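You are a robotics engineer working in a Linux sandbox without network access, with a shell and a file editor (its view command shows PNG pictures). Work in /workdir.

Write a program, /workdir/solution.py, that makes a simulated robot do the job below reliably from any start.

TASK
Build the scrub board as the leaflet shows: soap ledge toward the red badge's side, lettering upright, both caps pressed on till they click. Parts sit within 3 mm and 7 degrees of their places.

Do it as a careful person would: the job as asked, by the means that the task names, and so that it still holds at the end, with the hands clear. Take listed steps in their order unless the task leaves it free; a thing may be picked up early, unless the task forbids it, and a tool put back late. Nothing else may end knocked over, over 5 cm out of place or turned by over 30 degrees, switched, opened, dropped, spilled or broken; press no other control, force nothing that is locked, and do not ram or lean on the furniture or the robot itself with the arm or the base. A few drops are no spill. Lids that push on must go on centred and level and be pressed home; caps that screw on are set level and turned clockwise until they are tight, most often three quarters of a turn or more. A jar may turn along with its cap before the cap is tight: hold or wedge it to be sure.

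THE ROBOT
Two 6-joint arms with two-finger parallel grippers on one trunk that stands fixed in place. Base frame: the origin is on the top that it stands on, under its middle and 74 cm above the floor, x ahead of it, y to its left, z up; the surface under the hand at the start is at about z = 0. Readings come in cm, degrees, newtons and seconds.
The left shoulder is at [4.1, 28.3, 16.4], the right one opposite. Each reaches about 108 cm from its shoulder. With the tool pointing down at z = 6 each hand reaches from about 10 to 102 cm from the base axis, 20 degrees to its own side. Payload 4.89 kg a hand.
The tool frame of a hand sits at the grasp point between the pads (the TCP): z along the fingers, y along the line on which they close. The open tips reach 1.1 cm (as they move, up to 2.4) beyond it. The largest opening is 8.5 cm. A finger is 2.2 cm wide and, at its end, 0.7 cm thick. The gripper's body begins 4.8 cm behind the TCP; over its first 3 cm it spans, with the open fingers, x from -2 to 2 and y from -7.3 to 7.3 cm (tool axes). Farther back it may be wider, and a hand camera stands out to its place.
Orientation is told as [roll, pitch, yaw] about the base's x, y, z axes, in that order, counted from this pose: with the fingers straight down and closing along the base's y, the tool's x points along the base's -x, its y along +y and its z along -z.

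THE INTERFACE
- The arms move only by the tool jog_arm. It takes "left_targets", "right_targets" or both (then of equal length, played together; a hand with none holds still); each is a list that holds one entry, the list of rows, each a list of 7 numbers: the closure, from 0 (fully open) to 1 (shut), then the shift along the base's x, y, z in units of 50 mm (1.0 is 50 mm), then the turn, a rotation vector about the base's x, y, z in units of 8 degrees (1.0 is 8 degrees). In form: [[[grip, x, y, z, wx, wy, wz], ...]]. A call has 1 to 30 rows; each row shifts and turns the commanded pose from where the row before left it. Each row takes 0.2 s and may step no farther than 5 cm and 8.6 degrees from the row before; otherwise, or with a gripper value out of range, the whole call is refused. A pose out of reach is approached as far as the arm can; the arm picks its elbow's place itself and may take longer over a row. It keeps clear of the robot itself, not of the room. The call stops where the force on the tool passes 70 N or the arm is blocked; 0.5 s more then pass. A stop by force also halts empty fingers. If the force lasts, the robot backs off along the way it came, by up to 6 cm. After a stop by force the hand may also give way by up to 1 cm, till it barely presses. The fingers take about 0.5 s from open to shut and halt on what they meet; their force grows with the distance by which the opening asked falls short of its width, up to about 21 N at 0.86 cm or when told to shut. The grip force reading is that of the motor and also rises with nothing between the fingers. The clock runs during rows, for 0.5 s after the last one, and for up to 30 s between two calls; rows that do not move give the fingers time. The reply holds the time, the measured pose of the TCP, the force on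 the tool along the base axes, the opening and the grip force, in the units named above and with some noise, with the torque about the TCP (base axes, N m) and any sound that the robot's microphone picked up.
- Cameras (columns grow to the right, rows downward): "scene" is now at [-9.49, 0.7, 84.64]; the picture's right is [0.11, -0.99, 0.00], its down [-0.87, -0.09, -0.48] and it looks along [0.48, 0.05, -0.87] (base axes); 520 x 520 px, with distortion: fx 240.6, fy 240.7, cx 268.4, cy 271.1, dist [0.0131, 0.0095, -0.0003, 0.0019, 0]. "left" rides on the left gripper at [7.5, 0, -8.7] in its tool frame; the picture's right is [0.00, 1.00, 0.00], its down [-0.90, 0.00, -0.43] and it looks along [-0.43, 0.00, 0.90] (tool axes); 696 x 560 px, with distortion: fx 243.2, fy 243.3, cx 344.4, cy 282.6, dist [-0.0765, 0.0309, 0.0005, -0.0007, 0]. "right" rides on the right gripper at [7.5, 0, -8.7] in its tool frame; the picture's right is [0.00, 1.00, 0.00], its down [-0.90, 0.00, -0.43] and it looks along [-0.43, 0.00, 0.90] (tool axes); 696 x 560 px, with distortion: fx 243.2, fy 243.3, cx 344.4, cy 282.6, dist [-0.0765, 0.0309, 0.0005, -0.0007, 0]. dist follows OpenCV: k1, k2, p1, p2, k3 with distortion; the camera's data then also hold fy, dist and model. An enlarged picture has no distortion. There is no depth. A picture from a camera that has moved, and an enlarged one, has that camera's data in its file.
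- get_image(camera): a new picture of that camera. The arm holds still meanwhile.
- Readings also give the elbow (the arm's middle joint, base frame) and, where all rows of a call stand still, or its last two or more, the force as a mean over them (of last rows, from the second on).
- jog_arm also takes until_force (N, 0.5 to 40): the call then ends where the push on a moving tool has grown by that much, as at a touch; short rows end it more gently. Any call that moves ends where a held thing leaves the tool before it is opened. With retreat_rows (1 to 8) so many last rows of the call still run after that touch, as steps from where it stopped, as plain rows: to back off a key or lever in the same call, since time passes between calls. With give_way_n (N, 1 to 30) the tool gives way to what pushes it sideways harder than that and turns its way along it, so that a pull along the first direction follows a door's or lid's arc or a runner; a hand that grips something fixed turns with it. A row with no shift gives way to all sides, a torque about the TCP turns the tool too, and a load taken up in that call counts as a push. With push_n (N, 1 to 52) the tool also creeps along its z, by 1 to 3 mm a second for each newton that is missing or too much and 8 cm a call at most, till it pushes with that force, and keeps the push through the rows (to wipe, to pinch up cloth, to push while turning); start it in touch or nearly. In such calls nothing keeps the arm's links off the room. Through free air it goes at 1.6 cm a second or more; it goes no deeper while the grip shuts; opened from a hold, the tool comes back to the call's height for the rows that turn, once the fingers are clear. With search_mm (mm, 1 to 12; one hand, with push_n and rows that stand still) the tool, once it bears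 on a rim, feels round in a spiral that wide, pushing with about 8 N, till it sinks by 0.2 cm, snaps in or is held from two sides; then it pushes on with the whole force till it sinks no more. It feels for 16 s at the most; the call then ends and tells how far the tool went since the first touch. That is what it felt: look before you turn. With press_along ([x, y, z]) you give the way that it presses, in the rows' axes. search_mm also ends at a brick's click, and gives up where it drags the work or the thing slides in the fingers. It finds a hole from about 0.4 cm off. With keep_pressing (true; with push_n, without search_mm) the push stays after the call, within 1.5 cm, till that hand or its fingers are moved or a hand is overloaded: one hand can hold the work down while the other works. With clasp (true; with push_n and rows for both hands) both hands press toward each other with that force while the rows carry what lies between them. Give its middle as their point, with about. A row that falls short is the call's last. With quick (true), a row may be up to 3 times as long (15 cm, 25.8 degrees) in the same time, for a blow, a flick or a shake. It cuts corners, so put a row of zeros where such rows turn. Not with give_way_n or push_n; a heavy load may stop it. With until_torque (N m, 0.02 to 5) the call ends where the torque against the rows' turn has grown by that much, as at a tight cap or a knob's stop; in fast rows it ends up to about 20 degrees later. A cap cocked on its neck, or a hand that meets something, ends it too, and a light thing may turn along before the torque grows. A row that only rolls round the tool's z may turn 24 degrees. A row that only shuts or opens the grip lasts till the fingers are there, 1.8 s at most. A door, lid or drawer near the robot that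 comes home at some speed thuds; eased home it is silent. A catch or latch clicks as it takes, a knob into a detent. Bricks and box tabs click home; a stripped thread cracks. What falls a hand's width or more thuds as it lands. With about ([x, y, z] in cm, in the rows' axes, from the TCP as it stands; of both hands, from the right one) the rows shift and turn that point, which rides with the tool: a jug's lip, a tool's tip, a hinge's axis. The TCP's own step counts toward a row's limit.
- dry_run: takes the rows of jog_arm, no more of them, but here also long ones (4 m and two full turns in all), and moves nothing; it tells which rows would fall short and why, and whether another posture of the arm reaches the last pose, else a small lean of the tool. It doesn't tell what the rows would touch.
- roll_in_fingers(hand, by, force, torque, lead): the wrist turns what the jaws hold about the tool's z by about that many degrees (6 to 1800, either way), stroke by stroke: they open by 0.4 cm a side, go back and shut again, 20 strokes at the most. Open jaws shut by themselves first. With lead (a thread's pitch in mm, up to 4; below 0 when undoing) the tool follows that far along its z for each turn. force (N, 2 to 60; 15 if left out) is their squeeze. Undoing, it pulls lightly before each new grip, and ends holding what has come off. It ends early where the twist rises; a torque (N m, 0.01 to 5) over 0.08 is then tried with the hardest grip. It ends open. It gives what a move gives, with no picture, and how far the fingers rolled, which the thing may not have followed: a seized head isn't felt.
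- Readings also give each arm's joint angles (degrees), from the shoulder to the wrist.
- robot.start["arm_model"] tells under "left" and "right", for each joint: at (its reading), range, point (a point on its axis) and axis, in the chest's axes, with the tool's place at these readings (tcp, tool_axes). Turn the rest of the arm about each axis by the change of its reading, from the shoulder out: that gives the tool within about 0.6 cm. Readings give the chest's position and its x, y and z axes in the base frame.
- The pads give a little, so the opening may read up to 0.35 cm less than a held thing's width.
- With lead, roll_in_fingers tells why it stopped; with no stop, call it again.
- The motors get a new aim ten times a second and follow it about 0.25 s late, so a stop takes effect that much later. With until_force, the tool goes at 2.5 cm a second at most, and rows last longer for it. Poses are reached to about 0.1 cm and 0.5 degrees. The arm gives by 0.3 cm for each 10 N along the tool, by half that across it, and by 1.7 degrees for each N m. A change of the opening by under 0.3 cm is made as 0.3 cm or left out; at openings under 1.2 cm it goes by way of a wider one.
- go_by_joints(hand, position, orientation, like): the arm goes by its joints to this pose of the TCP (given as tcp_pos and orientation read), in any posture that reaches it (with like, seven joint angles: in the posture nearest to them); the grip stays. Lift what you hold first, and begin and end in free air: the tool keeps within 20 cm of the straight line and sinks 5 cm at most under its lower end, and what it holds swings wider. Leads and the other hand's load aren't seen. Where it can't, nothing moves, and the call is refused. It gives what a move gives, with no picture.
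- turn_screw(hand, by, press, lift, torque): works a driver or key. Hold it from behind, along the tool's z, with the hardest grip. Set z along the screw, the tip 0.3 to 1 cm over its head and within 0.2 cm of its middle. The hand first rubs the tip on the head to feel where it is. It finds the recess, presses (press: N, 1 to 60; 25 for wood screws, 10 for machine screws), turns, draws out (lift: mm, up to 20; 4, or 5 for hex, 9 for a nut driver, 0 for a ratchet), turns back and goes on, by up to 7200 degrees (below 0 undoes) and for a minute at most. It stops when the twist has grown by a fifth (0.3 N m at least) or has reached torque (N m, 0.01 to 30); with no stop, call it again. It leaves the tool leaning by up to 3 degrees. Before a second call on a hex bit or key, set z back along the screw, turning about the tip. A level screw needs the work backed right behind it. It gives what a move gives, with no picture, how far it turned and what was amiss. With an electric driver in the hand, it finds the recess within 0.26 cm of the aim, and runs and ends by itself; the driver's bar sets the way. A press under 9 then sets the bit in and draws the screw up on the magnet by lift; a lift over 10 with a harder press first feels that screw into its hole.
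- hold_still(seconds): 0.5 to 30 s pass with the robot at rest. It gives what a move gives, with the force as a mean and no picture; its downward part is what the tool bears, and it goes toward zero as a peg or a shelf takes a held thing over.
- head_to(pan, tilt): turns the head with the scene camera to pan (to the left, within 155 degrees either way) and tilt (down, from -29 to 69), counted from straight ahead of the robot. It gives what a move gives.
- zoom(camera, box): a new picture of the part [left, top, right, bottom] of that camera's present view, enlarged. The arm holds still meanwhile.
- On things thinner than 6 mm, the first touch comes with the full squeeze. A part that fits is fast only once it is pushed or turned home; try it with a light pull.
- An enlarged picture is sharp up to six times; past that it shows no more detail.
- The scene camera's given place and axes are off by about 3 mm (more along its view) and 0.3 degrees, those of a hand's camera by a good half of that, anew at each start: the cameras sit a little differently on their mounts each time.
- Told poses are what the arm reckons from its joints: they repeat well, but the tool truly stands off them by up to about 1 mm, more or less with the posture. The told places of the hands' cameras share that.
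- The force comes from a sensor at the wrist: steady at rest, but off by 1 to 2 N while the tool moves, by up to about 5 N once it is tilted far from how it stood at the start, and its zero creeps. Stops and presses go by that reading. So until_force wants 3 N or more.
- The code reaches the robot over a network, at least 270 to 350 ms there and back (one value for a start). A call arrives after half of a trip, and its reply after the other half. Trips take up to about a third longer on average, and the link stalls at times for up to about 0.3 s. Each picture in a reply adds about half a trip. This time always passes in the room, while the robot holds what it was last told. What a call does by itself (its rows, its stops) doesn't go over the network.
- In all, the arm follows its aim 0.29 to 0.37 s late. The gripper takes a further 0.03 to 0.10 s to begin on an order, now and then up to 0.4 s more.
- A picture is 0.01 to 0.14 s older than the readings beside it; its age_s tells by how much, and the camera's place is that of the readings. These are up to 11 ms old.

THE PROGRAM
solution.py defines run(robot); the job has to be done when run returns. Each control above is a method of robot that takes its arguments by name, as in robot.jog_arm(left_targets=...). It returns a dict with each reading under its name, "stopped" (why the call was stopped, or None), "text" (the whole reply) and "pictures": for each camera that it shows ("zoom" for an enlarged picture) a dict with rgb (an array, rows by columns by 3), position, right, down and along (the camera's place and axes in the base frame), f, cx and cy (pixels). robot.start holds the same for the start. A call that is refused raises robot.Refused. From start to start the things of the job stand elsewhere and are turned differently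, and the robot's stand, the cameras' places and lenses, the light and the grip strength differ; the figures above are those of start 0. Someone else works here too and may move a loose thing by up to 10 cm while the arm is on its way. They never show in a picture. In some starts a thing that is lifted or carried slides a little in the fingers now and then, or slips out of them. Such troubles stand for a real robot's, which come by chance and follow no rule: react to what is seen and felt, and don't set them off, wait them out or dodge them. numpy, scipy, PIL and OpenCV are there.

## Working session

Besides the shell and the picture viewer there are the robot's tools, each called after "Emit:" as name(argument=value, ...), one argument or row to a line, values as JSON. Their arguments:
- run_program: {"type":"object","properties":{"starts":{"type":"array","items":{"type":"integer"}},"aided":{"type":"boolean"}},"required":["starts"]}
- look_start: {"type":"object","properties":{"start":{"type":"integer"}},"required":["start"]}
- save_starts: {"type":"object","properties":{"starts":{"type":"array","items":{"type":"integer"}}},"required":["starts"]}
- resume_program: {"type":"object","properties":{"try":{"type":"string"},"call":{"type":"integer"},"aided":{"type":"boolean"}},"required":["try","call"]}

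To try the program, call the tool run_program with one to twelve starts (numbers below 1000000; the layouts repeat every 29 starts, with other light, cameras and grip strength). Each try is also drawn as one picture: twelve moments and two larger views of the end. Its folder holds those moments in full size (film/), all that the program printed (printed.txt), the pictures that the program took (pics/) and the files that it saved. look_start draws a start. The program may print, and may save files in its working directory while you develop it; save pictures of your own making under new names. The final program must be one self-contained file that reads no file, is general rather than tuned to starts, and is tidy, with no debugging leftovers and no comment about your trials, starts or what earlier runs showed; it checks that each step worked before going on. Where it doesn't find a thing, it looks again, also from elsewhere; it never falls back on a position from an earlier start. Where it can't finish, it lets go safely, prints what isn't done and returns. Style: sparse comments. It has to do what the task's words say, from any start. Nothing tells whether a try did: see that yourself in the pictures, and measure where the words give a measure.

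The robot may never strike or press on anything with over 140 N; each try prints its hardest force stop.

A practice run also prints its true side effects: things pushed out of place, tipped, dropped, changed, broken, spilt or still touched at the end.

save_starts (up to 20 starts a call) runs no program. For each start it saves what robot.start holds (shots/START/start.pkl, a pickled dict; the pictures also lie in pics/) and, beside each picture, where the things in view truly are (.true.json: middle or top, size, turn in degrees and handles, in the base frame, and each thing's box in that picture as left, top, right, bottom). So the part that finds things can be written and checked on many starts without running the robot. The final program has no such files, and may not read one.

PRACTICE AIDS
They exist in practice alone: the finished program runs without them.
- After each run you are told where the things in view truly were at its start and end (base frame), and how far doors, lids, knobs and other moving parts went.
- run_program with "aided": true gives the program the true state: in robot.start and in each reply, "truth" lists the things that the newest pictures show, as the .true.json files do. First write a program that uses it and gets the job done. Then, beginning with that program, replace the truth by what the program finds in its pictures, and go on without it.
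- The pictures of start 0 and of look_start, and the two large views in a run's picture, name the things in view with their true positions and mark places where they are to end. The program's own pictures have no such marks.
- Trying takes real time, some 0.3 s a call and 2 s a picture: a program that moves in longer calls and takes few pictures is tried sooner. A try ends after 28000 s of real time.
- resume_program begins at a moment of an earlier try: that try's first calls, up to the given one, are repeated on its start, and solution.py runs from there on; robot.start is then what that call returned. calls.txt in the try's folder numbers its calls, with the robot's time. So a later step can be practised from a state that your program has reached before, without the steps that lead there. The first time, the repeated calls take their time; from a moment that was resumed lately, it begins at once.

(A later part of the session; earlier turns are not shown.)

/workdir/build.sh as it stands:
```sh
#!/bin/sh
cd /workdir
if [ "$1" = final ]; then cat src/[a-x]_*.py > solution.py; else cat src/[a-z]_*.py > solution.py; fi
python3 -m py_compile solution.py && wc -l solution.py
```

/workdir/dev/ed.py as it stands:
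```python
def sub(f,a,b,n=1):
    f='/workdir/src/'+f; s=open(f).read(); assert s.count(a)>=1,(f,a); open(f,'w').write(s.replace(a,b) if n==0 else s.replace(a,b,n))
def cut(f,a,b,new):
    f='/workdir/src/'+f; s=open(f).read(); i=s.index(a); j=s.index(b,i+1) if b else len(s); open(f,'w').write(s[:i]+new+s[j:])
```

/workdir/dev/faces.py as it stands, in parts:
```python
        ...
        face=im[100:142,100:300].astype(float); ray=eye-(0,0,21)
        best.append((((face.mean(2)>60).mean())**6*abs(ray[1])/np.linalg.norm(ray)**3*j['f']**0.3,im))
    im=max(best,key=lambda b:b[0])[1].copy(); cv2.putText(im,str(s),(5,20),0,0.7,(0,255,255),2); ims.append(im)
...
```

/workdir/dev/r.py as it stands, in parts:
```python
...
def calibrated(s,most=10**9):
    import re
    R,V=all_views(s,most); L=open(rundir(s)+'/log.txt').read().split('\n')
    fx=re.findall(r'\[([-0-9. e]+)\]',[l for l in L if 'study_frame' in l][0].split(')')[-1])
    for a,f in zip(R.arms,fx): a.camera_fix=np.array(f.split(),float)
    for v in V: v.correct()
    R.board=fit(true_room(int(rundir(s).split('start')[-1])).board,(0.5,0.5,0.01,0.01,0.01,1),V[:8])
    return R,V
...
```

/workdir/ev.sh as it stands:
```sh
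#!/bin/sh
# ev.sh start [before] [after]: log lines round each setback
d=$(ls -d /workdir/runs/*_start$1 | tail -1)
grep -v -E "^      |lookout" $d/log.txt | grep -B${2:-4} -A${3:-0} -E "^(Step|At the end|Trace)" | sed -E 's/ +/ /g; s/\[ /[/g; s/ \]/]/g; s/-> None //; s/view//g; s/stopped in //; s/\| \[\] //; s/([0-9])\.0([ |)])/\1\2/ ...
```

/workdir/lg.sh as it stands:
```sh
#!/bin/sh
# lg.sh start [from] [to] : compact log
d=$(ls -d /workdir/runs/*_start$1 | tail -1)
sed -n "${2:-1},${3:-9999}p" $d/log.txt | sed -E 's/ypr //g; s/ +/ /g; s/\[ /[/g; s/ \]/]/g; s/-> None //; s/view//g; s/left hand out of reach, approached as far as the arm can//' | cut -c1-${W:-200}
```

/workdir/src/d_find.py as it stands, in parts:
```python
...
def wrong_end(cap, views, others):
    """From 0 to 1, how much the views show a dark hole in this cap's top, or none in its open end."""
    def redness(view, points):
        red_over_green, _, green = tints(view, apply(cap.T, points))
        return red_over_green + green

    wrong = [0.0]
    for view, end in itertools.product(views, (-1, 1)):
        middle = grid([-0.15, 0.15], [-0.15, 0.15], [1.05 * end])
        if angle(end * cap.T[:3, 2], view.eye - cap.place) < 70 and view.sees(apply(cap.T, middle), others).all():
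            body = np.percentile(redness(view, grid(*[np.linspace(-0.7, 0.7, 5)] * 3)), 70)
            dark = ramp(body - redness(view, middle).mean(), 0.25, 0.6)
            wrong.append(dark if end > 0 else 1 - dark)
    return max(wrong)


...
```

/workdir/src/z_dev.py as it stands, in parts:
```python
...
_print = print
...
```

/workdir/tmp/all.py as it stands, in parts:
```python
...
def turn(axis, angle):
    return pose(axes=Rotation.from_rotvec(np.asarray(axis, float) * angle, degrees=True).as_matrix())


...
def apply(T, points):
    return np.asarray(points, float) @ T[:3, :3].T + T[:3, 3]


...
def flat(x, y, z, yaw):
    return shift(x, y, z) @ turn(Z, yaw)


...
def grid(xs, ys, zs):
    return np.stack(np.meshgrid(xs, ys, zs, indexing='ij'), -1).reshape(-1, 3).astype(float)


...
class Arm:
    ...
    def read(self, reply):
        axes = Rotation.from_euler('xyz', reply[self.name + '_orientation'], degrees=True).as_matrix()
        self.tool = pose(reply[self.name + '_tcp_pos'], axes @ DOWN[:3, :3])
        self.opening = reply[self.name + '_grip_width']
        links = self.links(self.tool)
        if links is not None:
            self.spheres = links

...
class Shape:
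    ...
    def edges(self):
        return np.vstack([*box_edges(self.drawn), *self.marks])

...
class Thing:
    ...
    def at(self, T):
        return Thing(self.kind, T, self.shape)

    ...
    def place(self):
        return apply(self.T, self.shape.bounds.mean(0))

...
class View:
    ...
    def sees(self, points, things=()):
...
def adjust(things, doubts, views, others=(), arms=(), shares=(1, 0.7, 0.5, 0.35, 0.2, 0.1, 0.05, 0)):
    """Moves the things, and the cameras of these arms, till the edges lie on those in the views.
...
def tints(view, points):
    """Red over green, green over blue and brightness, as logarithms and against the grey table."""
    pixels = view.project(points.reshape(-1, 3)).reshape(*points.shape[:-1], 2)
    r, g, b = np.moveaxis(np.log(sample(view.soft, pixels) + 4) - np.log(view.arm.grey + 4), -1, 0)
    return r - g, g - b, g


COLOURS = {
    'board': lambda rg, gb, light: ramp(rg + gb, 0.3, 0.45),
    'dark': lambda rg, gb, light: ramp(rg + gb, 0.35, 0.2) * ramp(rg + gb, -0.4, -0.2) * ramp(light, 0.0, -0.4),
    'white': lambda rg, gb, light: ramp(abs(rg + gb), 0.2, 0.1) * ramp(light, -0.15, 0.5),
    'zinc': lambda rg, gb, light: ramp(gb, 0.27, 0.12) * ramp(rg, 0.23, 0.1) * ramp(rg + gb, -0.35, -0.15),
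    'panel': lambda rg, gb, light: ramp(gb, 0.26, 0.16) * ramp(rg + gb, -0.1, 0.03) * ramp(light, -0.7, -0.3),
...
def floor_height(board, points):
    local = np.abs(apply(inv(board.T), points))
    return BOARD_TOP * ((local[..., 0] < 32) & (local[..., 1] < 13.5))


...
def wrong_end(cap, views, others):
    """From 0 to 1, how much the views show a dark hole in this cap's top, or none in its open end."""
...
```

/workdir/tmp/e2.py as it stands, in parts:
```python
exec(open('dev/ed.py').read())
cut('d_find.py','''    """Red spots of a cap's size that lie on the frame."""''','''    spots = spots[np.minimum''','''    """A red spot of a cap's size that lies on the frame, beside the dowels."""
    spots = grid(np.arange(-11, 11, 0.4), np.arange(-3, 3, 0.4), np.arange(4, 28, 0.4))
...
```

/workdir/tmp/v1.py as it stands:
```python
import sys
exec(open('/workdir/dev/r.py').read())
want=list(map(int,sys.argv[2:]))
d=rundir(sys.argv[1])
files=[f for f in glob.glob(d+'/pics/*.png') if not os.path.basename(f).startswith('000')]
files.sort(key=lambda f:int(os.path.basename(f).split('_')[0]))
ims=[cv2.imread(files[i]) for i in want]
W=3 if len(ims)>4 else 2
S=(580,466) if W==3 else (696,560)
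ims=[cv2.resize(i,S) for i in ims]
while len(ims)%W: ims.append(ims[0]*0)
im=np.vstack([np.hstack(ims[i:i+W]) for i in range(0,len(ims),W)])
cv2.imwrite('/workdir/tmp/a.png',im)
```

View /workdir/tmp/a.png

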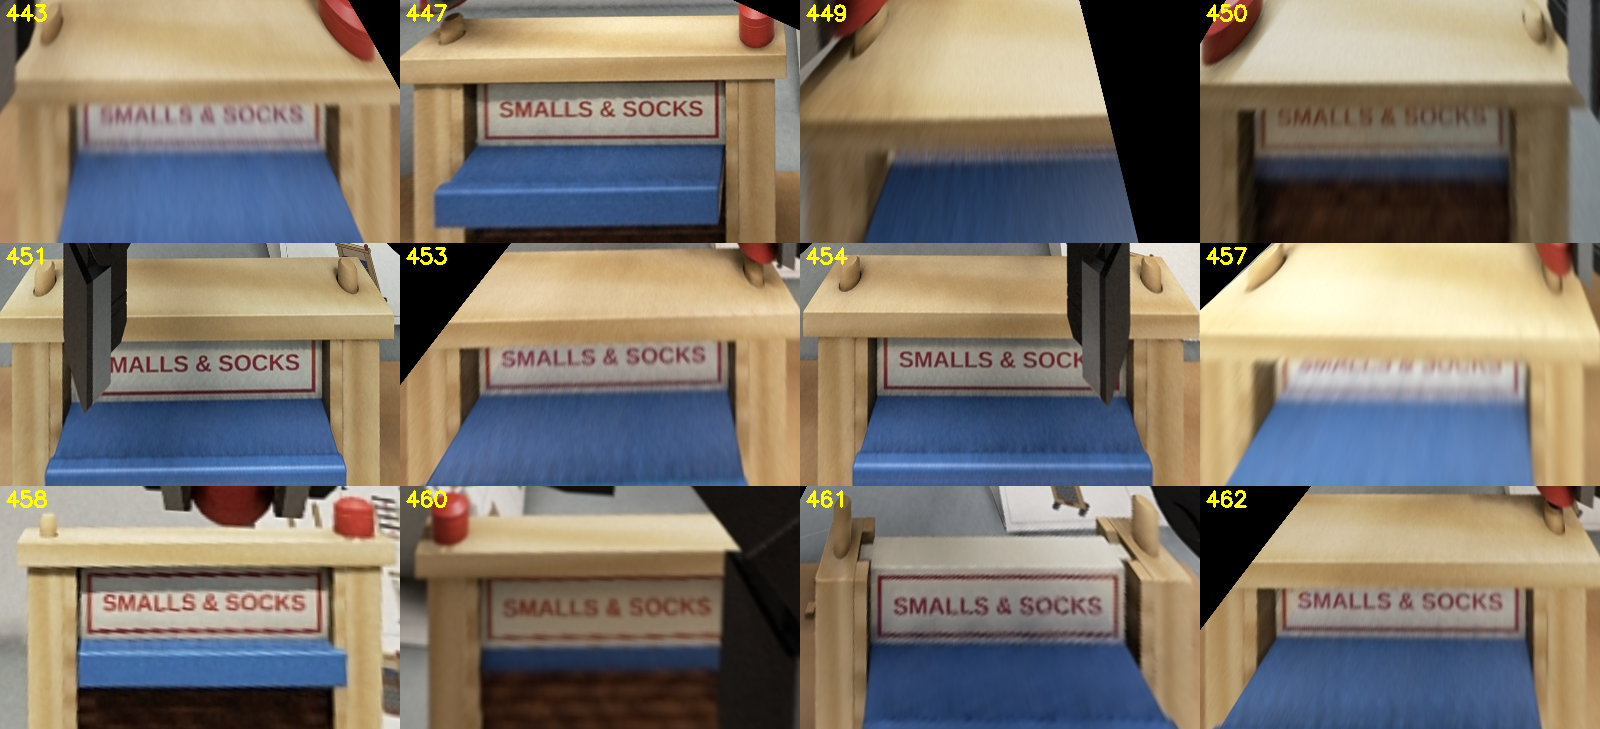

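```bash
cd /workdir && sed -i "s/abs(ray\[1\])\/np.linalg.norm(ray)\*\*3/abs(ray[1])**4\/np.linalg.norm(ray)**5/; s/\[-26:\]/[-34:]/" dev/faces.py && for s in 449 450 457; do echo == $s; W=210 ./ev.sh $s 5 1; done
```

```text
== 449
 #31 study_frame [frame 0.83 (50.10 15.78 0.51|4.1 3.1 0.1), [0, 1, 2, 3, 4, 5, 6, 7]] frame 0.00 (50.10 15.78 0.51|-175.9 -3.1 -0.1)[[-0.25 0.12 0.22 0.12 -0.12 0.01], [0.05 -0.09 0.19 -0.02 0.06 0.02]]
 #31 survey [] 
 #36 inspect [zinc 0.73 (32.75 -9.03 1.74|90.9 0 0.3)] -> [zinc 0.70 (32.85 -9.00 1.90|90.9 -0.1 -0.2), [13, 14]] 
Step 1: the zinc is no longer where it was.
 #77 inspect [zinc 0.50 (52.33 -4.35 0.81|91 -0.4 89.9)] -> [None, [32, 33]] 
--
 #181 hold [70] zinc 0.65 (2.48 0.02 2.03|-0.1 -1.6 -179.8) F 0.77 (50.07 15.74 0.54|-175.9 -3.2 0)
 #185 hold [71, 72] zinc 0.63 (2.39 0.03 1.86|0.1 0.4 180) F 0.76 (50.08 15.74 0.52|-175.9 -3.1 -0.1)
 #188 hold [73, 74] zinc 0.60 (2.39 0.02 1.84|0.1 0.4 179.7) F 0.76 (50.08 15.74 0.52|-175.9 -3.1 -0.1)
 #189 lower [left, (0.00 0.00 8.50|0 0 0), 5.40, 16.75] -> True 
 #194 seated? zinc 75 zinc 0.71 (50.59 15.78 9.01|-175.9 -2.9 -2.6) -> True
Step 4: no zinc can be picked up.
 #232 inspect [zinc 0.33 (51.35 36.49 0.89|91.3 0 0)] -> [None, [92, 93]] 
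 #237 inspect [zinc 0.25 (47.49 43.43 1.93|119.7 0 0)] -> [None, [94, 95]] 
 #237 survey [] 
Step 4: no zinc can be picked up.
 #270 survey [] 
== 450
 #31 study_frame [frame 0.80 (46.94 5.54 0.54|16.9 3 0), [0, 1, 2, 3, 4, 5, 6, 7]] frame 0.00 (46.94 5.54 0.54|-163.1 -3 0)[[0.12 -0. 0.03 -0.03 -0.35 -0.04], [-0.3 -0.02 0.41 -0.03 -0.01 0.12]]
 #31 survey [] 
 #36 inspect [zinc 0.72 (26.18 -19.17 1.81|90 0.1 0.2)] -> [zinc 0.77 (26.23 -19.13 1.81|90 -0.1 -0.3), [13, 14]] 
 #39 t=122 row 8 (right hand): force | z 5.15 F [0.0, -0.1, 0.9]
Step 1: the grip on the zinc failed.
 #83 inspect [zinc 0.44 (49.57 25.80 1.82|90.9 0.1 0)] -> [None, [32, 33]] 
== 457
 #110 lower [left, (0.00 0.00 8.50|0 0 0), 5.40, 16.75] -> True 
 #115 seated? zinc 44 zinc 0.62 (32.13 8.00 9.41|-90.1 0 -0.4) -> True
 #119 inspect [zinc 0.69 (10.26 22.29 0.91|149.6 0.1 0.2)] -> [zinc 0.59 (10.35 22.26 0.93|149.7 0 0.3), [45, 46]] 
 #124 take [left, zinc 0.59 (10.35 22.26 0.93|149.7 0 0.3), G[(-3.43 0.00 2.10|0 -10 180) w1.3 c1.9], 3.30, [45, 46]] open 1.33 last 0.67
 #124 t=324 row 8 (left hand): the held thing left the tool | z 19.31 F [0.2, -0.6, -0.8]
Step 4: the zinc slipped out.
 #164 inspect [wood 0.59 (26.47 30.20 1.76|89.8 -0.3 9.1)] -> [wood 0.69 (26.72 30.22 1.86|90 0 0.1), [64, 65]] 
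--
 #172 inspect [zinc 0.52 (20.34 21.53 1.50|155.4 0.8 90.1)] -> [None, [68, 69]] 
 #177 inspect [zinc 0.43 (46.56 -16.32 0.43|91.3 -0.2 90)] -> [None, [70, 71]] 
 #181 inspect [zinc 0.29 (57.93 -41.72 0.60|-0.1 -0.1 90)] -> [zinc 0.60 (59.11 -39.79 1.70|-0.4 -4.2 18.5), [72, 73]] 
 #181 survey [] 
 #185 inspect [zinc 0.60 (59.11 -39.79 1.70|-0.4 -4.2 18.5)] -> [None, [74, 75]] 
Step 4: the zinc is not where it was.
 #224 inspect [wood 0.62 (26.63 30.19 1.68|90 0 0.2)] -> [wood 0.70 (26.72 30.23 1.89|90 0 0.1), [92, 93]] 
--
 #234 inspect [wood 0.58 (37.96 27.92 1.96|75.8 0.1 0.1)] -> [wood 0.68 (38.11 27.90 1.80|75.9 0 0.1), [96, 97]] 
 #239 inspect [zinc 0.39 (46.29 -4.49 1.37|88.1 8.9 93.5)] -> [None, [98, 99]] 
 #244 inspect [zinc 0.36 (20.20 21.50 1.40|155.9 6.1 98.1)] -> [zinc 0.48 (20.25 21.55 1.81|153.2 0 0.3), [100, 101]] 
 #244 survey [] 
 #248 inspect [zinc 0.48 (20.25 21.55 1.81|153.2 0 0.3)] -> [zinc 0.49 (20.39 21.71 2.71|155.7 11.7 8.2), [102, 103]] 
Step 4: the grip on the zinc failed.
 #294 inspect [wood 0.56 (38.03 27.89 1.87|75.9 0 0.2)] -> [wood 0.68 (38.14 27.91 1.78|75.9 0 0.3), [121, 122]] 
--
 #298 survey [] 
 #302 inspect [zinc 0.64 (19.75 20.88 1.74|148.8 9.4 87.5)] -> [zinc 0.58 (19.74 20.90 1.87|149.3 10 80.5), [125, 126]] 
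 #307 take [left, zinc 0.58 (19.74 20.90 1.87|149.3 10 80.5), G[(2.14 2.40 0.00|20 0 90) w2 c2.9], 4.00, [125, 126]] open 2.04 last 0.69
 #309 hold [128] zinc 0.73 (-2.92 0.06 1.77|0.4 -18.8 -89.8) F 0.74 (32.07 7.98 0.91|-90 0 -0.1)
 #309 plan_handover [left, [0, 0, 10.50]] 
Step 4: no room to turn the zinc.
 #309 plan_set_down [left] -> (56.09 22.81 3.27|-89.6 -18.8 179.6) 
--
 #527 lower [left, (0.00 0.00 21.05|0 0 0), 0.00, 5.40] -> True 
 #532 seated? panel 212 panel 0.77 (32.10 8.01 21.89|-90 0 -0.1) -> True
 #536 inspect [rail 0.78 (20.86 7.43 1.49|91.1 0 -0.2)] -> [rail 0.70 (20.86 7.43 1.53|91.2 0 0), [213, 214]] 
 #541 take [left, rail 0.70 (20.86 7.43 1.53|91.2 0 0), G[(-2.30 0.00 2.09|0 0 180) w3 c0.0], 5.00, [213, 214]] open 3.00 last 0.74
 #541 t=1349 row 8 (left hand): the held thing left the tool | ['heard: thud'] | z 22.13 F [0.4, 0.0, -0.3]
Step 10: the rail slipped out.
 #576 survey [] 
--
 #626 t=1515 row 13 (left hand): force | z 30.02 F [1.0, -0.3, 1.1]
 #627 lower [left, (9.17 0.00 26.00|60 0 0), 0.00, 1.95] -> True 
 #627 t=1517 | ['heard: thud'] | z 30.02 F [0.5, -0.3, 0.0]
 #632 seated? cap 252 frame 0.49 (31.83 8.06 0.86|-90.4 0 0.1) -> False
 #634 seated? cap 253 frame 0.68 (32.09 7.98 0.86|-90.9 -0.1 -0.2) -> False
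Step 11: the cap is not in its seat.
 #667 survey [] 
```

```bash
cd /workdir && for s in 443 447 460 462 ; do echo == $s; W=210 ./ev.sh $s 4 1; done
```

```text
== 443
 #366 press_cap [[9.17, 0, 26.00], [left]] -> True 
 #373 inspect [cap 0.97 (52.25 -11.25 1.50|0 0 0)] -> [cap 0.76 (52.29 -11.28 1.17|5 87.9 -5), [134, 135, 136]] 
 #378 take [right, cap 0.76 (52.29 -11.28 1.17|5 87.9 -5), G[(-2.33 0.00 0.00|0 90 0) w2.2 c9.0], 4.20, [134, 135, 136]] open 2.08 last 0.79
 #378 t=926 row 11 (right hand): the held thing left the tool | ['heard: thud'] | z 27.12 F [-1.0, -1.0, -0.3]
Step 12: the cap slipped out.
 #414 survey [] 
--
 #427 plan_set_down [right] -> (35.00 -22.28 4.31|-90.1 -19.2 180) 
 #428 t=1024 row 9 (right hand): force | z 4.35 F [-0.5, 0.0, 1.1]
 #438 inspect [cap 0.00 (35.03 -23.06 2.03|-129.8 -89.7 -140.3)] -> [cap 0.45 (35.02 -22.93 2.26|0.1 -2.1 -6.3), [159, 160, 161]] 
 #443 take [right, cap 0.45 (35.02 -22.93 2.26|0.1 -2.1 -6.3), G[(-0.00 -0.00 1.95|-165 0 -180) w2.2 c0.0], 4.20, [159, 160, 161]] open 2.11 last 0.53
Step 12: the cap is not seen well in the hand.
 #445 plan_set_down [right] -> (35.00 -23.00 3.90|104.9 0 180) 
 #445 t=1061 row 11 (right hand): the held thing left the tool | ['heard: thud'] | z 33.44 F [-0.5, -0.3, -0.2]
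Step 12: the cap slipped out.
 #480 survey [] 
== 447
 #362 hold [128] cap 0.74 (-0.07 0.01 2.46|180 -76.6 -179.7) F 0.00 (36.22 4.46 0.87|-90.5 0.3 -0.2)
 #362 plan_set_down [right] -> (34.99 -23.50 4.40|89.1 -13.4 -179.7) 
 #373 inspect [cap 0.00 (35.05 -23.07 1.90|151 89.7 -118)] -> [cap 0.47 (35.00 -22.92 2.16|-0.2 2.6 -7.3), [129, 130, 131]] 
 #378 take [right, cap 0.47 (35.00 -22.92 2.16|-0.2 2.6 -7.3), G[(-0.00 -0.00 1.95|-165 0 -180) w2.2 c0.0], 4.20, [129, 130, 131]] open 2.12 last 0.48
Step 11: the cap is not seen well in the hand.
 #380 plan_set_down [right] -> (35.00 -23.00 3.90|104.2 0 180) 
== 460
 #286 seated? ledge 105 ledge 0.53 (46.93 4.97 18.65|2.5 2.9 -1.4) -> True
 #291 inspect [panel 0.58 (53.48 22.76 0.60|84.4 -0.1 90)] -> [panel 0.59 (53.53 22.78 0.60|84.4 0 90.2), [106, 107]] 
 #296 take [left, panel 0.59 (53.53 22.78 0.60|84.4 0 90.2), G[(3.00 2.41 0.00|0 0 90) w4.4 c2.5], 6.40, [106, 107]] open 4.40 last 0.76
 #296 t=792 row 7 (left hand): the held thing left the tool | z 16.96 F [0.4, 0.7, 0.4]
Step 9: the panel slipped out.
 #336 inspect [panel 0.59 (52.77 23.55 0.96|90.9 -0.2 101.2)] -> [panel 0.61 (52.81 23.55 0.67|90.8 -0.4 89.8), [125, 126]] 
--
 #432 t=1104 row 9 (left hand): force | z 29.61 F [0.1, 1.1, 2.2]
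 #433 t=1106 | ['heard: snap'] | z 29.48 F [0.1, 2.8, 15.7]
 #435 press_cap [[9.17, 0, 26.00], [left]] -> True 
 #441 inspect [cap 0.97 (31.50 6.25 1.50|0 0 0)] -> [cap 0.79 (31.61 6.19 2.15|0 -0.2 -0.1), [159, 160, 161]] 
Step 12: the cap is no longer where it was.
 #477 survey [] 
== 462
 #257 seated? ledge 96 ledge 0.61 (37.15 2.96 19.19|-90.1 0 -1) -> True
 #262 inspect [panel 0.77 (46.60 5.71 3.05|86.7 0 0.2)] -> [panel 0.66 (46.64 5.73 3.17|86.8 0 -0.1), [97, 98]] 
 #268 take [right, panel 0.66 (46.64 5.73 3.17|86.8 0 -0.1), G[(2.30 0.00 1.80|180 0 180) w1.2 c0.0], 3.20, [97, 98]] open 1.21 last 0.88
 #268 t=701 row 9 (right hand): the held thing left the tool | ['heard: thud'] | z 24.99 F [0.7, 0.1, -0.2]
Step 9: the panel slipped out.
 #304 survey [] 
```

```bash
cd /workdir && ./lg.sh 443 | grep -A12 "#414 survey" | grep -v "^ [a-z]" | cut -c1-200; python3 tmp/v1.py 443 159 160 161 162 163 158; cp tmp/a.png tmp/b.png;  python3 tmp/v1.py 447 129 130 131 132 133 128; python3 - <<'E'
import cv2,numpy as np
cv2.imwrite('/workdir/tmp/a.png',cv2.resize(np.vstack([cv2.imread('/workdir/tmp/b.png'),cv2.imread('/workdir/tmp/a.png')]),None,fx=0.8,fy=0.8,interpolation=cv2.INTER_AREA))
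E
```

```text
 #414 survey [] 
 #420 inspect [cap 0.96 (48.00 -3.75 1.50|0.0 0.0 0.0)] -> [cap 0.56 (47.82 -4.08 2.10|-133.6 87.5 -1.4), [154, 155, 156]] 
 #425 take [right, cap 0.56 (47.82 -4.08 2.10|-133.6 87.5 -1.4), G[(-2.25 0.00 -0.60|180.0 -75.0 0.0) w2.2 c10.5], 4.20, [154, 155, 156]] open 2.05 last 0.62
 #427 hold [158] cap 0.75 (-0.08 -0.00 2.42|0.0 70.8 -0.0) F 0.75 (37.03 3.04 1.00|-90.0 -0.0 -0.1)
 #427 plan_set_down [right] -> (35.00 -22.28 4.31|-90.1 -19.2 180.0) 
 #428 t=1024 stopped in row 9 (right hand): force | [] | z 4.35 F [-0.5, 0.0, 1.1]
 #438 inspect [cap 0.00 (35.03 -23.06 2.03|-129.8 -89.7 -140.3)] -> [cap 0.45 (35.02 -22.93 2.26|0.1 -2.1 -6.3), [159, 160, 161]] 
 #443 take [right, cap 0.45 (35.02 -22.93 2.26|0.1 -2.1 -6.3), G[(-0.00 -0.00 1.95|-165.0 0.0 -180.0) w2.2 c0.0], 4.20, [159, 160, 161]] open 2.11 last 0.53
Step 12: the cap is not seen well in the hand.
```

View /workdir/tmp/a.png

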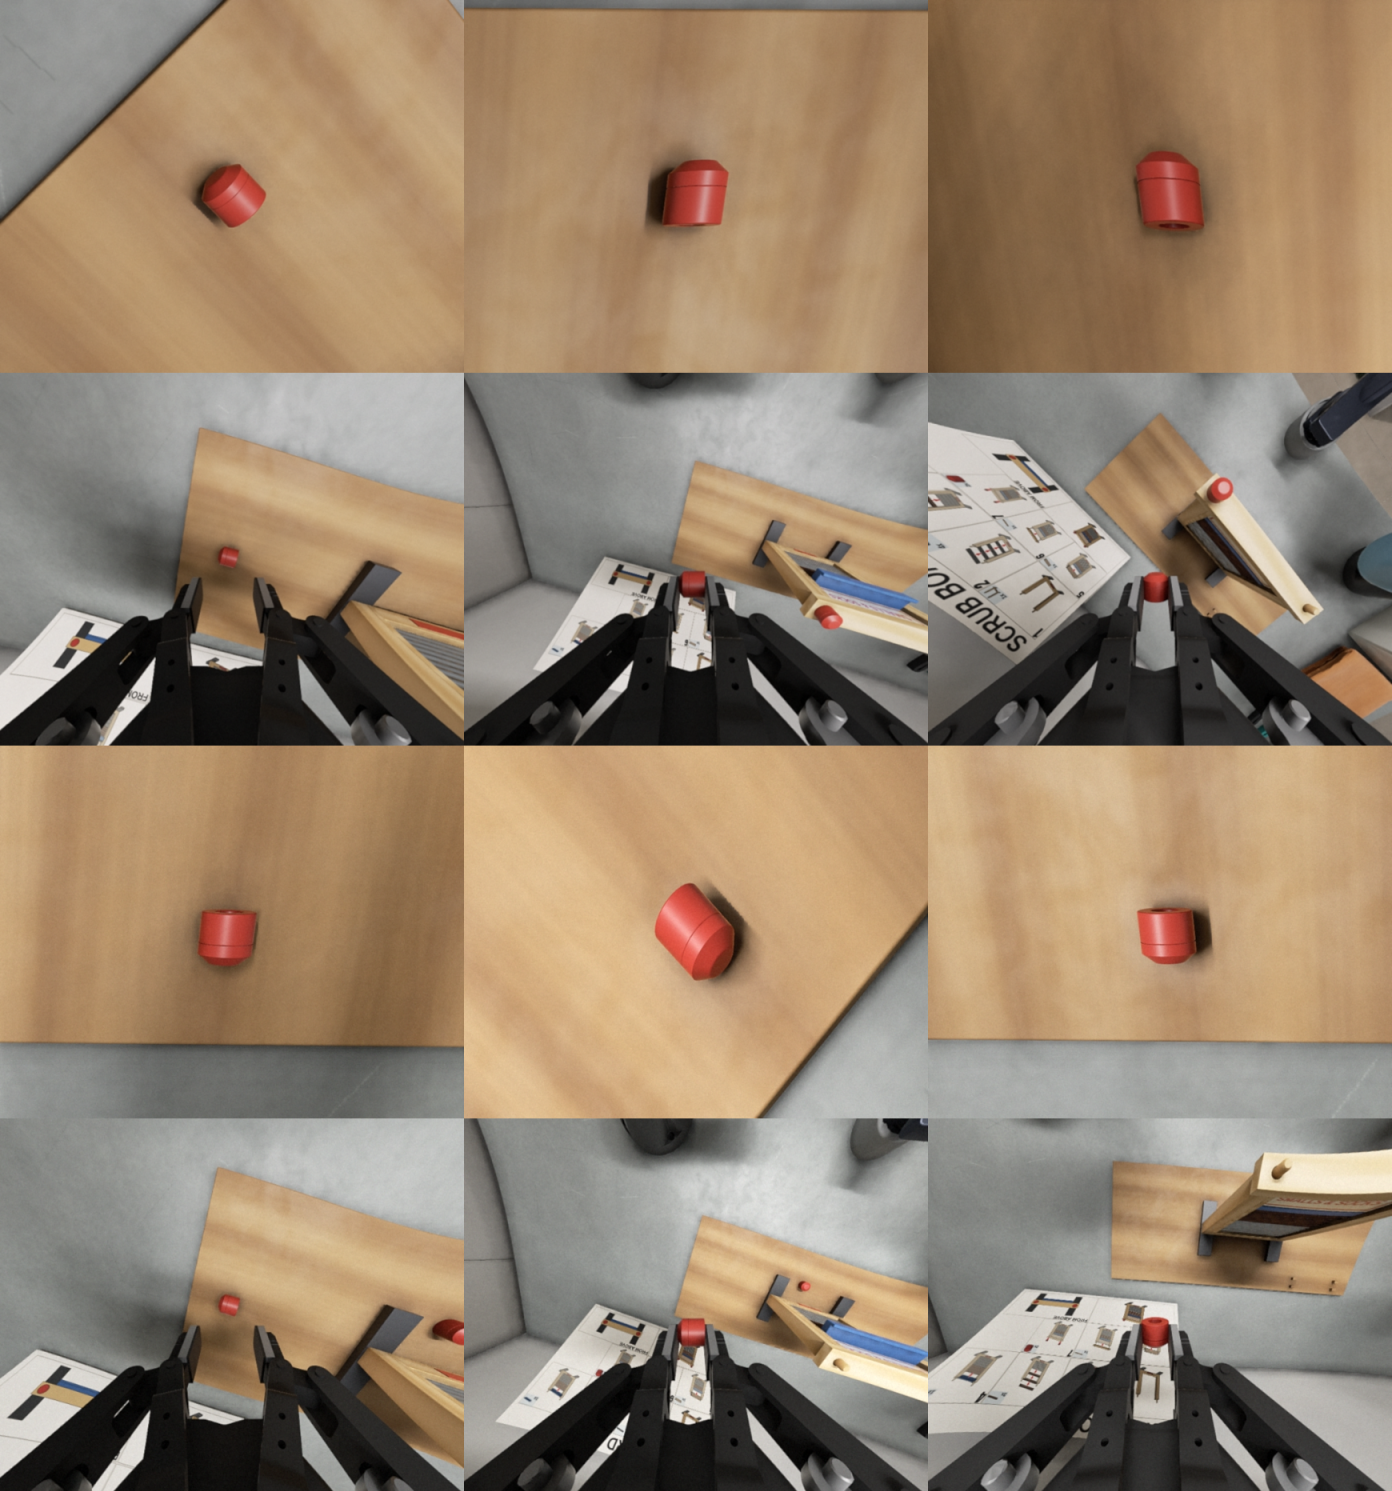

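```bash
cd /workdir && cat dev/capset.py dev/capb.py; cat > tmp/c1.py <<'E'
exec(open('/workdir/dev/r.py').read())
for s,ids,pl in ((443,(159,160,161),(35.03,-23.06,2.03)),(447,(129,130,131),(35.05,-23.07,1.9))):
    R,V=calibrated(s,ids[-1]+1); views=[V[i] for i in ids]; place=np.array(pl); others=[]; board=R.board
    nearby = place + grid(*[np.linspace(-2, 2, 21)] * 2, np.linspace(-1, 1, 11))
    seen = [v.sees(nearby, others) for v in views]
    red = np.prod([np.where(s, COLOURS['cap'](*tints(v, nearby)), 1) for v, s in zip(views, seen)], 0) * np.any(seen, 0)
    middle = red @ nearby / red.sum(); _print(middle,red.sum(),[v.eye.round(1) for v in views])
    out=[]
    for tilt, yaw in [(0, 0), (180, 0), *itertools.product((30, 90, 140), range(0, 360, 45))]:
        thing = Thing('cap', flat(*middle, yaw) @ turn(Y, tilt))
        adjust([thing], [(0.25, 0.25, 0.25, 12, 12, 0.01)], views, others)
        singles = [thing.at(thing.T) for _ in views]
        for single, view in zip(singles, views):
            adjust([single], [(0.08, 0.08, 0.08, 1, 1, 0.01)], [view], others, shares=(1, 0.5, 0.2, 0))
        rim_points = apply(thing.T, thing.shape.edges[:, :3])
        afloat = (rim_points[:, 2] - floor_height(board, rim_points)).min()
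        out.append((np.mean([t.score for t in singles]),tilt,yaw,thing.T[:3,2].round(2),thing.place.round(2),round(afloat,2),round(wrong_end(thing,views,others),2)))
    for o in sorted(out,key=lambda o:-o[0])[:6]: _print(o)
E
python3 tmp/c1.py
```

```text
exec(open('/workdir/dev/r.py').read())
import re
def parse(s):
    v=[float(x) for x in re.split(r'[ |]+',s.strip('()'))]
    return pose(v[:3],Rotation.from_euler('ZYX',v[3:],degrees=True).as_matrix())
data=pickle.load(open('tmp/caps.pkl','rb')) if os.path.exists('tmp/caps.pkl') else []
for d in sorted(sum((glob.glob('runs/'+p) for p in sys.argv[1:]),[])):
    if not os.path.exists(d+'/log.pkl') or any(x[0]==d for x in data): continue
    text=open(d+'/log.txt').read()
    if 'inspect [cap' not in text: continue
    L=pickle.load(open(d+'/log.pkl','rb')); R,V=all_views(d)
    board=Thing('board',parse(re.search(r'board [\d.]+ (\(.*?\))',text)[1]))
    m=re.search(r'study_frame.*\[(\[[-\d. ]+\]), (\[[-\d. ]+\])\]',text)
    for a,s in zip(R.arms,m.groups()): a.camera_fix=np.array(s.strip('[]').split(),float)
    last=None
    for m in re.finditer(r'inspect \[cap [\d.]+ (\(.*?\))\].*\[view(\d+), view(\d+)\]',text):
        vs=[V[int(m[2])],V[int(m[3])]]; place=parse(m[1])[:3,3]
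        for v in vs: v.correct()
        tr=[t for t in L[vs[0].call][2].get('truth',[]) if 'cap' in t['name'] and np.linalg.norm(t['centre']-place)<3]
        if tr and tr[0]!=last: data.append((d,place,vs,board,tr[0])); last=tr[0]
    del V,L
pickle.dump(data,open('tmp/caps.pkl','wb')); print(len(data))
exec(open('/workdir/dev/v.py').read())
data=pickle.load(open('tmp/caps.pkl','rb')); ims=[]
for d,place,vs,board,tr in data:
    t0=time.time(); t=fit_cap(place,vs,board,[]); tilt=angle(t.T[:3,2],Z)
    bad=abs(tilt-tr['tilt'])>8 or t.score<0.5
    if bad: print(d[5:],'true',tr['tilt'],'fit %.0f score %.2f'%(tilt,t.score),(t.place-tr['centre']).round(2),'%.1fs'%(time.time()-t0),'BAD'*int(bad))
    if bad: ims+=[cv2.resize(overlay(v,[t],2,crop=30),(230,230)) for v in vs]
ims=ims or [np.zeros((230,230,3),np.uint8)]
while len(ims)%8: ims.append(ims[0]*0)
cv2.imwrite('tmp/a.png',np.vstack([np.hstack(ims[i:i+8]) for i in range(0,len(ims),8)])[...,::-1])
[ 35.01 -22.91   2.06] 921.5399 [array([ 32.6, -35.9,  42.4]), array([ 47.2, -18.7,  42.3]), array([ 25. , -14.8,  42.3])]
(np.float64(0.6744919255827982), 90, 270, array([ 0.  , -1.  ,  0.04]), array([ 35.01, -22.99,   2.07]), np.float64(0.02), np.float32(1.0))
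(np.float64(0.4647593657063979), 0, 0, array([-0.04,  0.11,  0.99]), array([ 35.01, -22.94,   2.26]), np.float64(0.19), 0.0)
(np.float64(0.4457968331657293), 180, 0, array([ 0.07, -0.12, -0.99]), array([ 35.02, -22.98,   1.92]), np.float64(-0.09), np.float32(1.0))
(np.float64(0.42845142205218295), 90, 180, array([-1.  , -0.03, -0.01]), array([ 34.99, -23.  ,   1.89]), np.float64(-0.12), 0.0)
(np.float64(0.42248147301987), 140, 270, array([ 0.05, -0.7 , -0.72]), array([ 35.02, -22.96,   1.92]), np.float64(-0.14), np.float32(1.0))
(np.float64(0.4196674057923204), 90, 0, array([ 1.  ,  0.04, -0.01]), array([ 35.02, -22.99,   2.15]), np.float64(0.15), 0.0)
[ 35.06 -22.91   1.92] 918.2839 [array([ 24.1, -16.8,  42.1]), array([ 35.6, -36.2,  42. ]), array([ 46.5, -16.3,  41.9])]
(np.float64(0.6628975512101489), 90, 270, array([ 0.  , -1.  ,  0.05]), array([ 35.  , -22.98,   1.89]), np.float64(-0.16), np.float32(1.0))
(np.float64(0.44933886300920284), 0, 0, array([0.05, 0.14, 0.99]), array([ 35.  , -22.92,   2.19]), np.float64(0.1), 0.0)
(np.float64(0.40505891469397093), 90, 180, array([-1.  ,  0.01,  0.05]), array([ 34.95, -22.96,   1.9 ]), np.float64(-0.15), 0.0)
(np.float64(0.4012964566001865), 140, 270, array([-0.03, -0.71, -0.7 ]), array([ 34.99, -22.93,   1.74]), np.float64(-0.33), np.float32(1.0))
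(np.float64(0.3990147712270036), 30, 0, array([0.32, 0.08, 0.94]), array([ 35.12, -22.95,   2.07]), np.float64(-0.19), 0.0)
(np.float64(0.3986806857682758), 180, 0, array([ 0.  , -0.1 , -0.99]), array([ 35.  , -22.94,   1.91]), np.float64(-0.08), np.float32(1.0))
```

```bash
cd /workdir && python3 - <<'E'
exec(open('dev/ed.py').read())
sub('d_find.py',"view.eye - cap.place) < 70 and","view.eye - cap.place) < 55 and")
E
./build.sh; python3 dev/capb.py; ./lg.sh 457 | sed -n '/#124 t=/,/#309 plan_set/p' | cut -c1-180 | grep -v -E "^ (cap|ledge|wood|panel|leaflet|board|frame)"; python3 tmp/v1.py 457 68 69 102 103 72 73
```

```text
1859 solution.py
 #124 t=324 stopped in row 8 (left hand): the held thing left the tool | [] | z 19.31 F [0.2, -0.6, -0.8]
Step 4: the zinc slipped out.
 #164 inspect [wood 0.59 (26.47 30.20 1.76|89.8 -0.3 9.1)] -> [wood 0.69 (26.72 30.22 1.86|90.0 -0.0 0.1), [64, 65]] 
 #168 inspect [wood 0.57 (38.04 27.91 1.82|75.9 0.1 0.3)] -> [wood 0.67 (38.11 27.90 1.90|75.9 -0.0 0.2), [66, 67]] 
 #172 inspect [zinc 0.52 (20.34 21.53 1.50|155.4 0.8 90.1)] -> [None, [68, 69]] 
 #177 inspect [zinc 0.43 (46.56 -16.32 0.43|91.3 -0.2 90.0)] -> [None, [70, 71]] 
 #181 inspect [zinc 0.29 (57.93 -41.72 0.60|-0.1 -0.1 90.0)] -> [zinc 0.60 (59.11 -39.79 1.70|-0.4 -4.2 18.5), [72, 73]] 
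 #181 survey [] 
 rail 0.75 (21.08 8.01 1.54|89.9 0.0 -0.2)
 zinc 0.60 (59.11 -39.79 1.70|-0.4 -4.2 18.5)
 #185 inspect [zinc 0.60 (59.11 -39.79 1.70|-0.4 -4.2 18.5)] -> [None, [74, 75]] 
Step 4: the zinc is not where it was.
 #224 inspect [wood 0.62 (26.63 30.19 1.68|90.0 -0.0 0.2)] -> [wood 0.70 (26.72 30.23 1.89|90.0 0.0 0.1), [92, 93]] 
 #229 inspect [wood 0.60 (32.33 -14.22 1.95|89.6 0.0 0.0)] -> [wood 0.74 (32.51 -14.17 1.81|90.1 0.0 0.2), [94, 95]] 
 #234 inspect [wood 0.58 (37.96 27.92 1.96|75.8 0.1 0.1)] -> [wood 0.68 (38.11 27.90 1.80|75.9 0.0 0.1), [96, 97]] 
 #239 inspect [zinc 0.39 (46.29 -4.49 1.37|88.1 8.9 93.5)] -> [None, [98, 99]] 
 #244 inspect [zinc 0.36 (20.20 21.50 1.40|155.9 6.1 98.1)] -> [zinc 0.48 (20.25 21.55 1.81|153.2 0.0 0.3), [100, 101]] 
 #244 survey [] 
 rail 0.79 (21.09 8.01 1.50|89.9 -0.0 -0.2)
 zinc 0.48 (20.25 21.55 1.81|153.2 0.0 0.3)
 #248 inspect [zinc 0.48 (20.25 21.55 1.81|153.2 0.0 0.3)] -> [zinc 0.49 (20.39 21.71 2.71|155.7 11.7 8.2), [102, 103]] 
Step 4: the grip on the zinc failed.
 #294 inspect [wood 0.56 (38.03 27.89 1.87|75.9 0.0 0.2)] -> [wood 0.68 (38.14 27.91 1.78|75.9 -0.0 0.3), [121, 122]] 
 #298 inspect [zinc 0.37 (19.71 20.84 1.66|148.9 8.4 87.2)] -> [zinc 0.64 (19.75 20.88 1.74|148.8 9.4 87.5), [123, 124]] 
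 #298 survey [] 
 rail 0.75 (20.87 7.43 1.54|91.1 -0.0 -0.1)
 zinc 0.64 (19.75 20.88 1.74|148.8 9.4 87.5)
 #302 inspect [zinc 0.64 (19.75 20.88 1.74|148.8 9.4 87.5)] -> [zinc 0.58 (19.74 20.90 1.87|149.3 10.0 80.5), [125, 126]] 
 #307 take [left, zinc 0.58 (19.74 20.90 1.87|149.3 10.0 80.5), G[(2.14 2.40 0.00|20.0 -0.0 90.0) w2.0 c2.9], 4.00, [125, 126]] open 2.04 last 0.69
 #309 hold [128] zinc 0.73 (-2.92 0.06 1.77|0.4 -18.8 -89.8) F 0.74 (32.07 7.98 0.91|-90.0 -0.0 -0.1)
 #309 plan_handover [left, [0, 0, 10.50]] 
Step 4: no room to turn the zinc.
 #309 plan_set_down [left] -> (56.09 22.81 3.27|-89.6 -18.8 179.6) 
```

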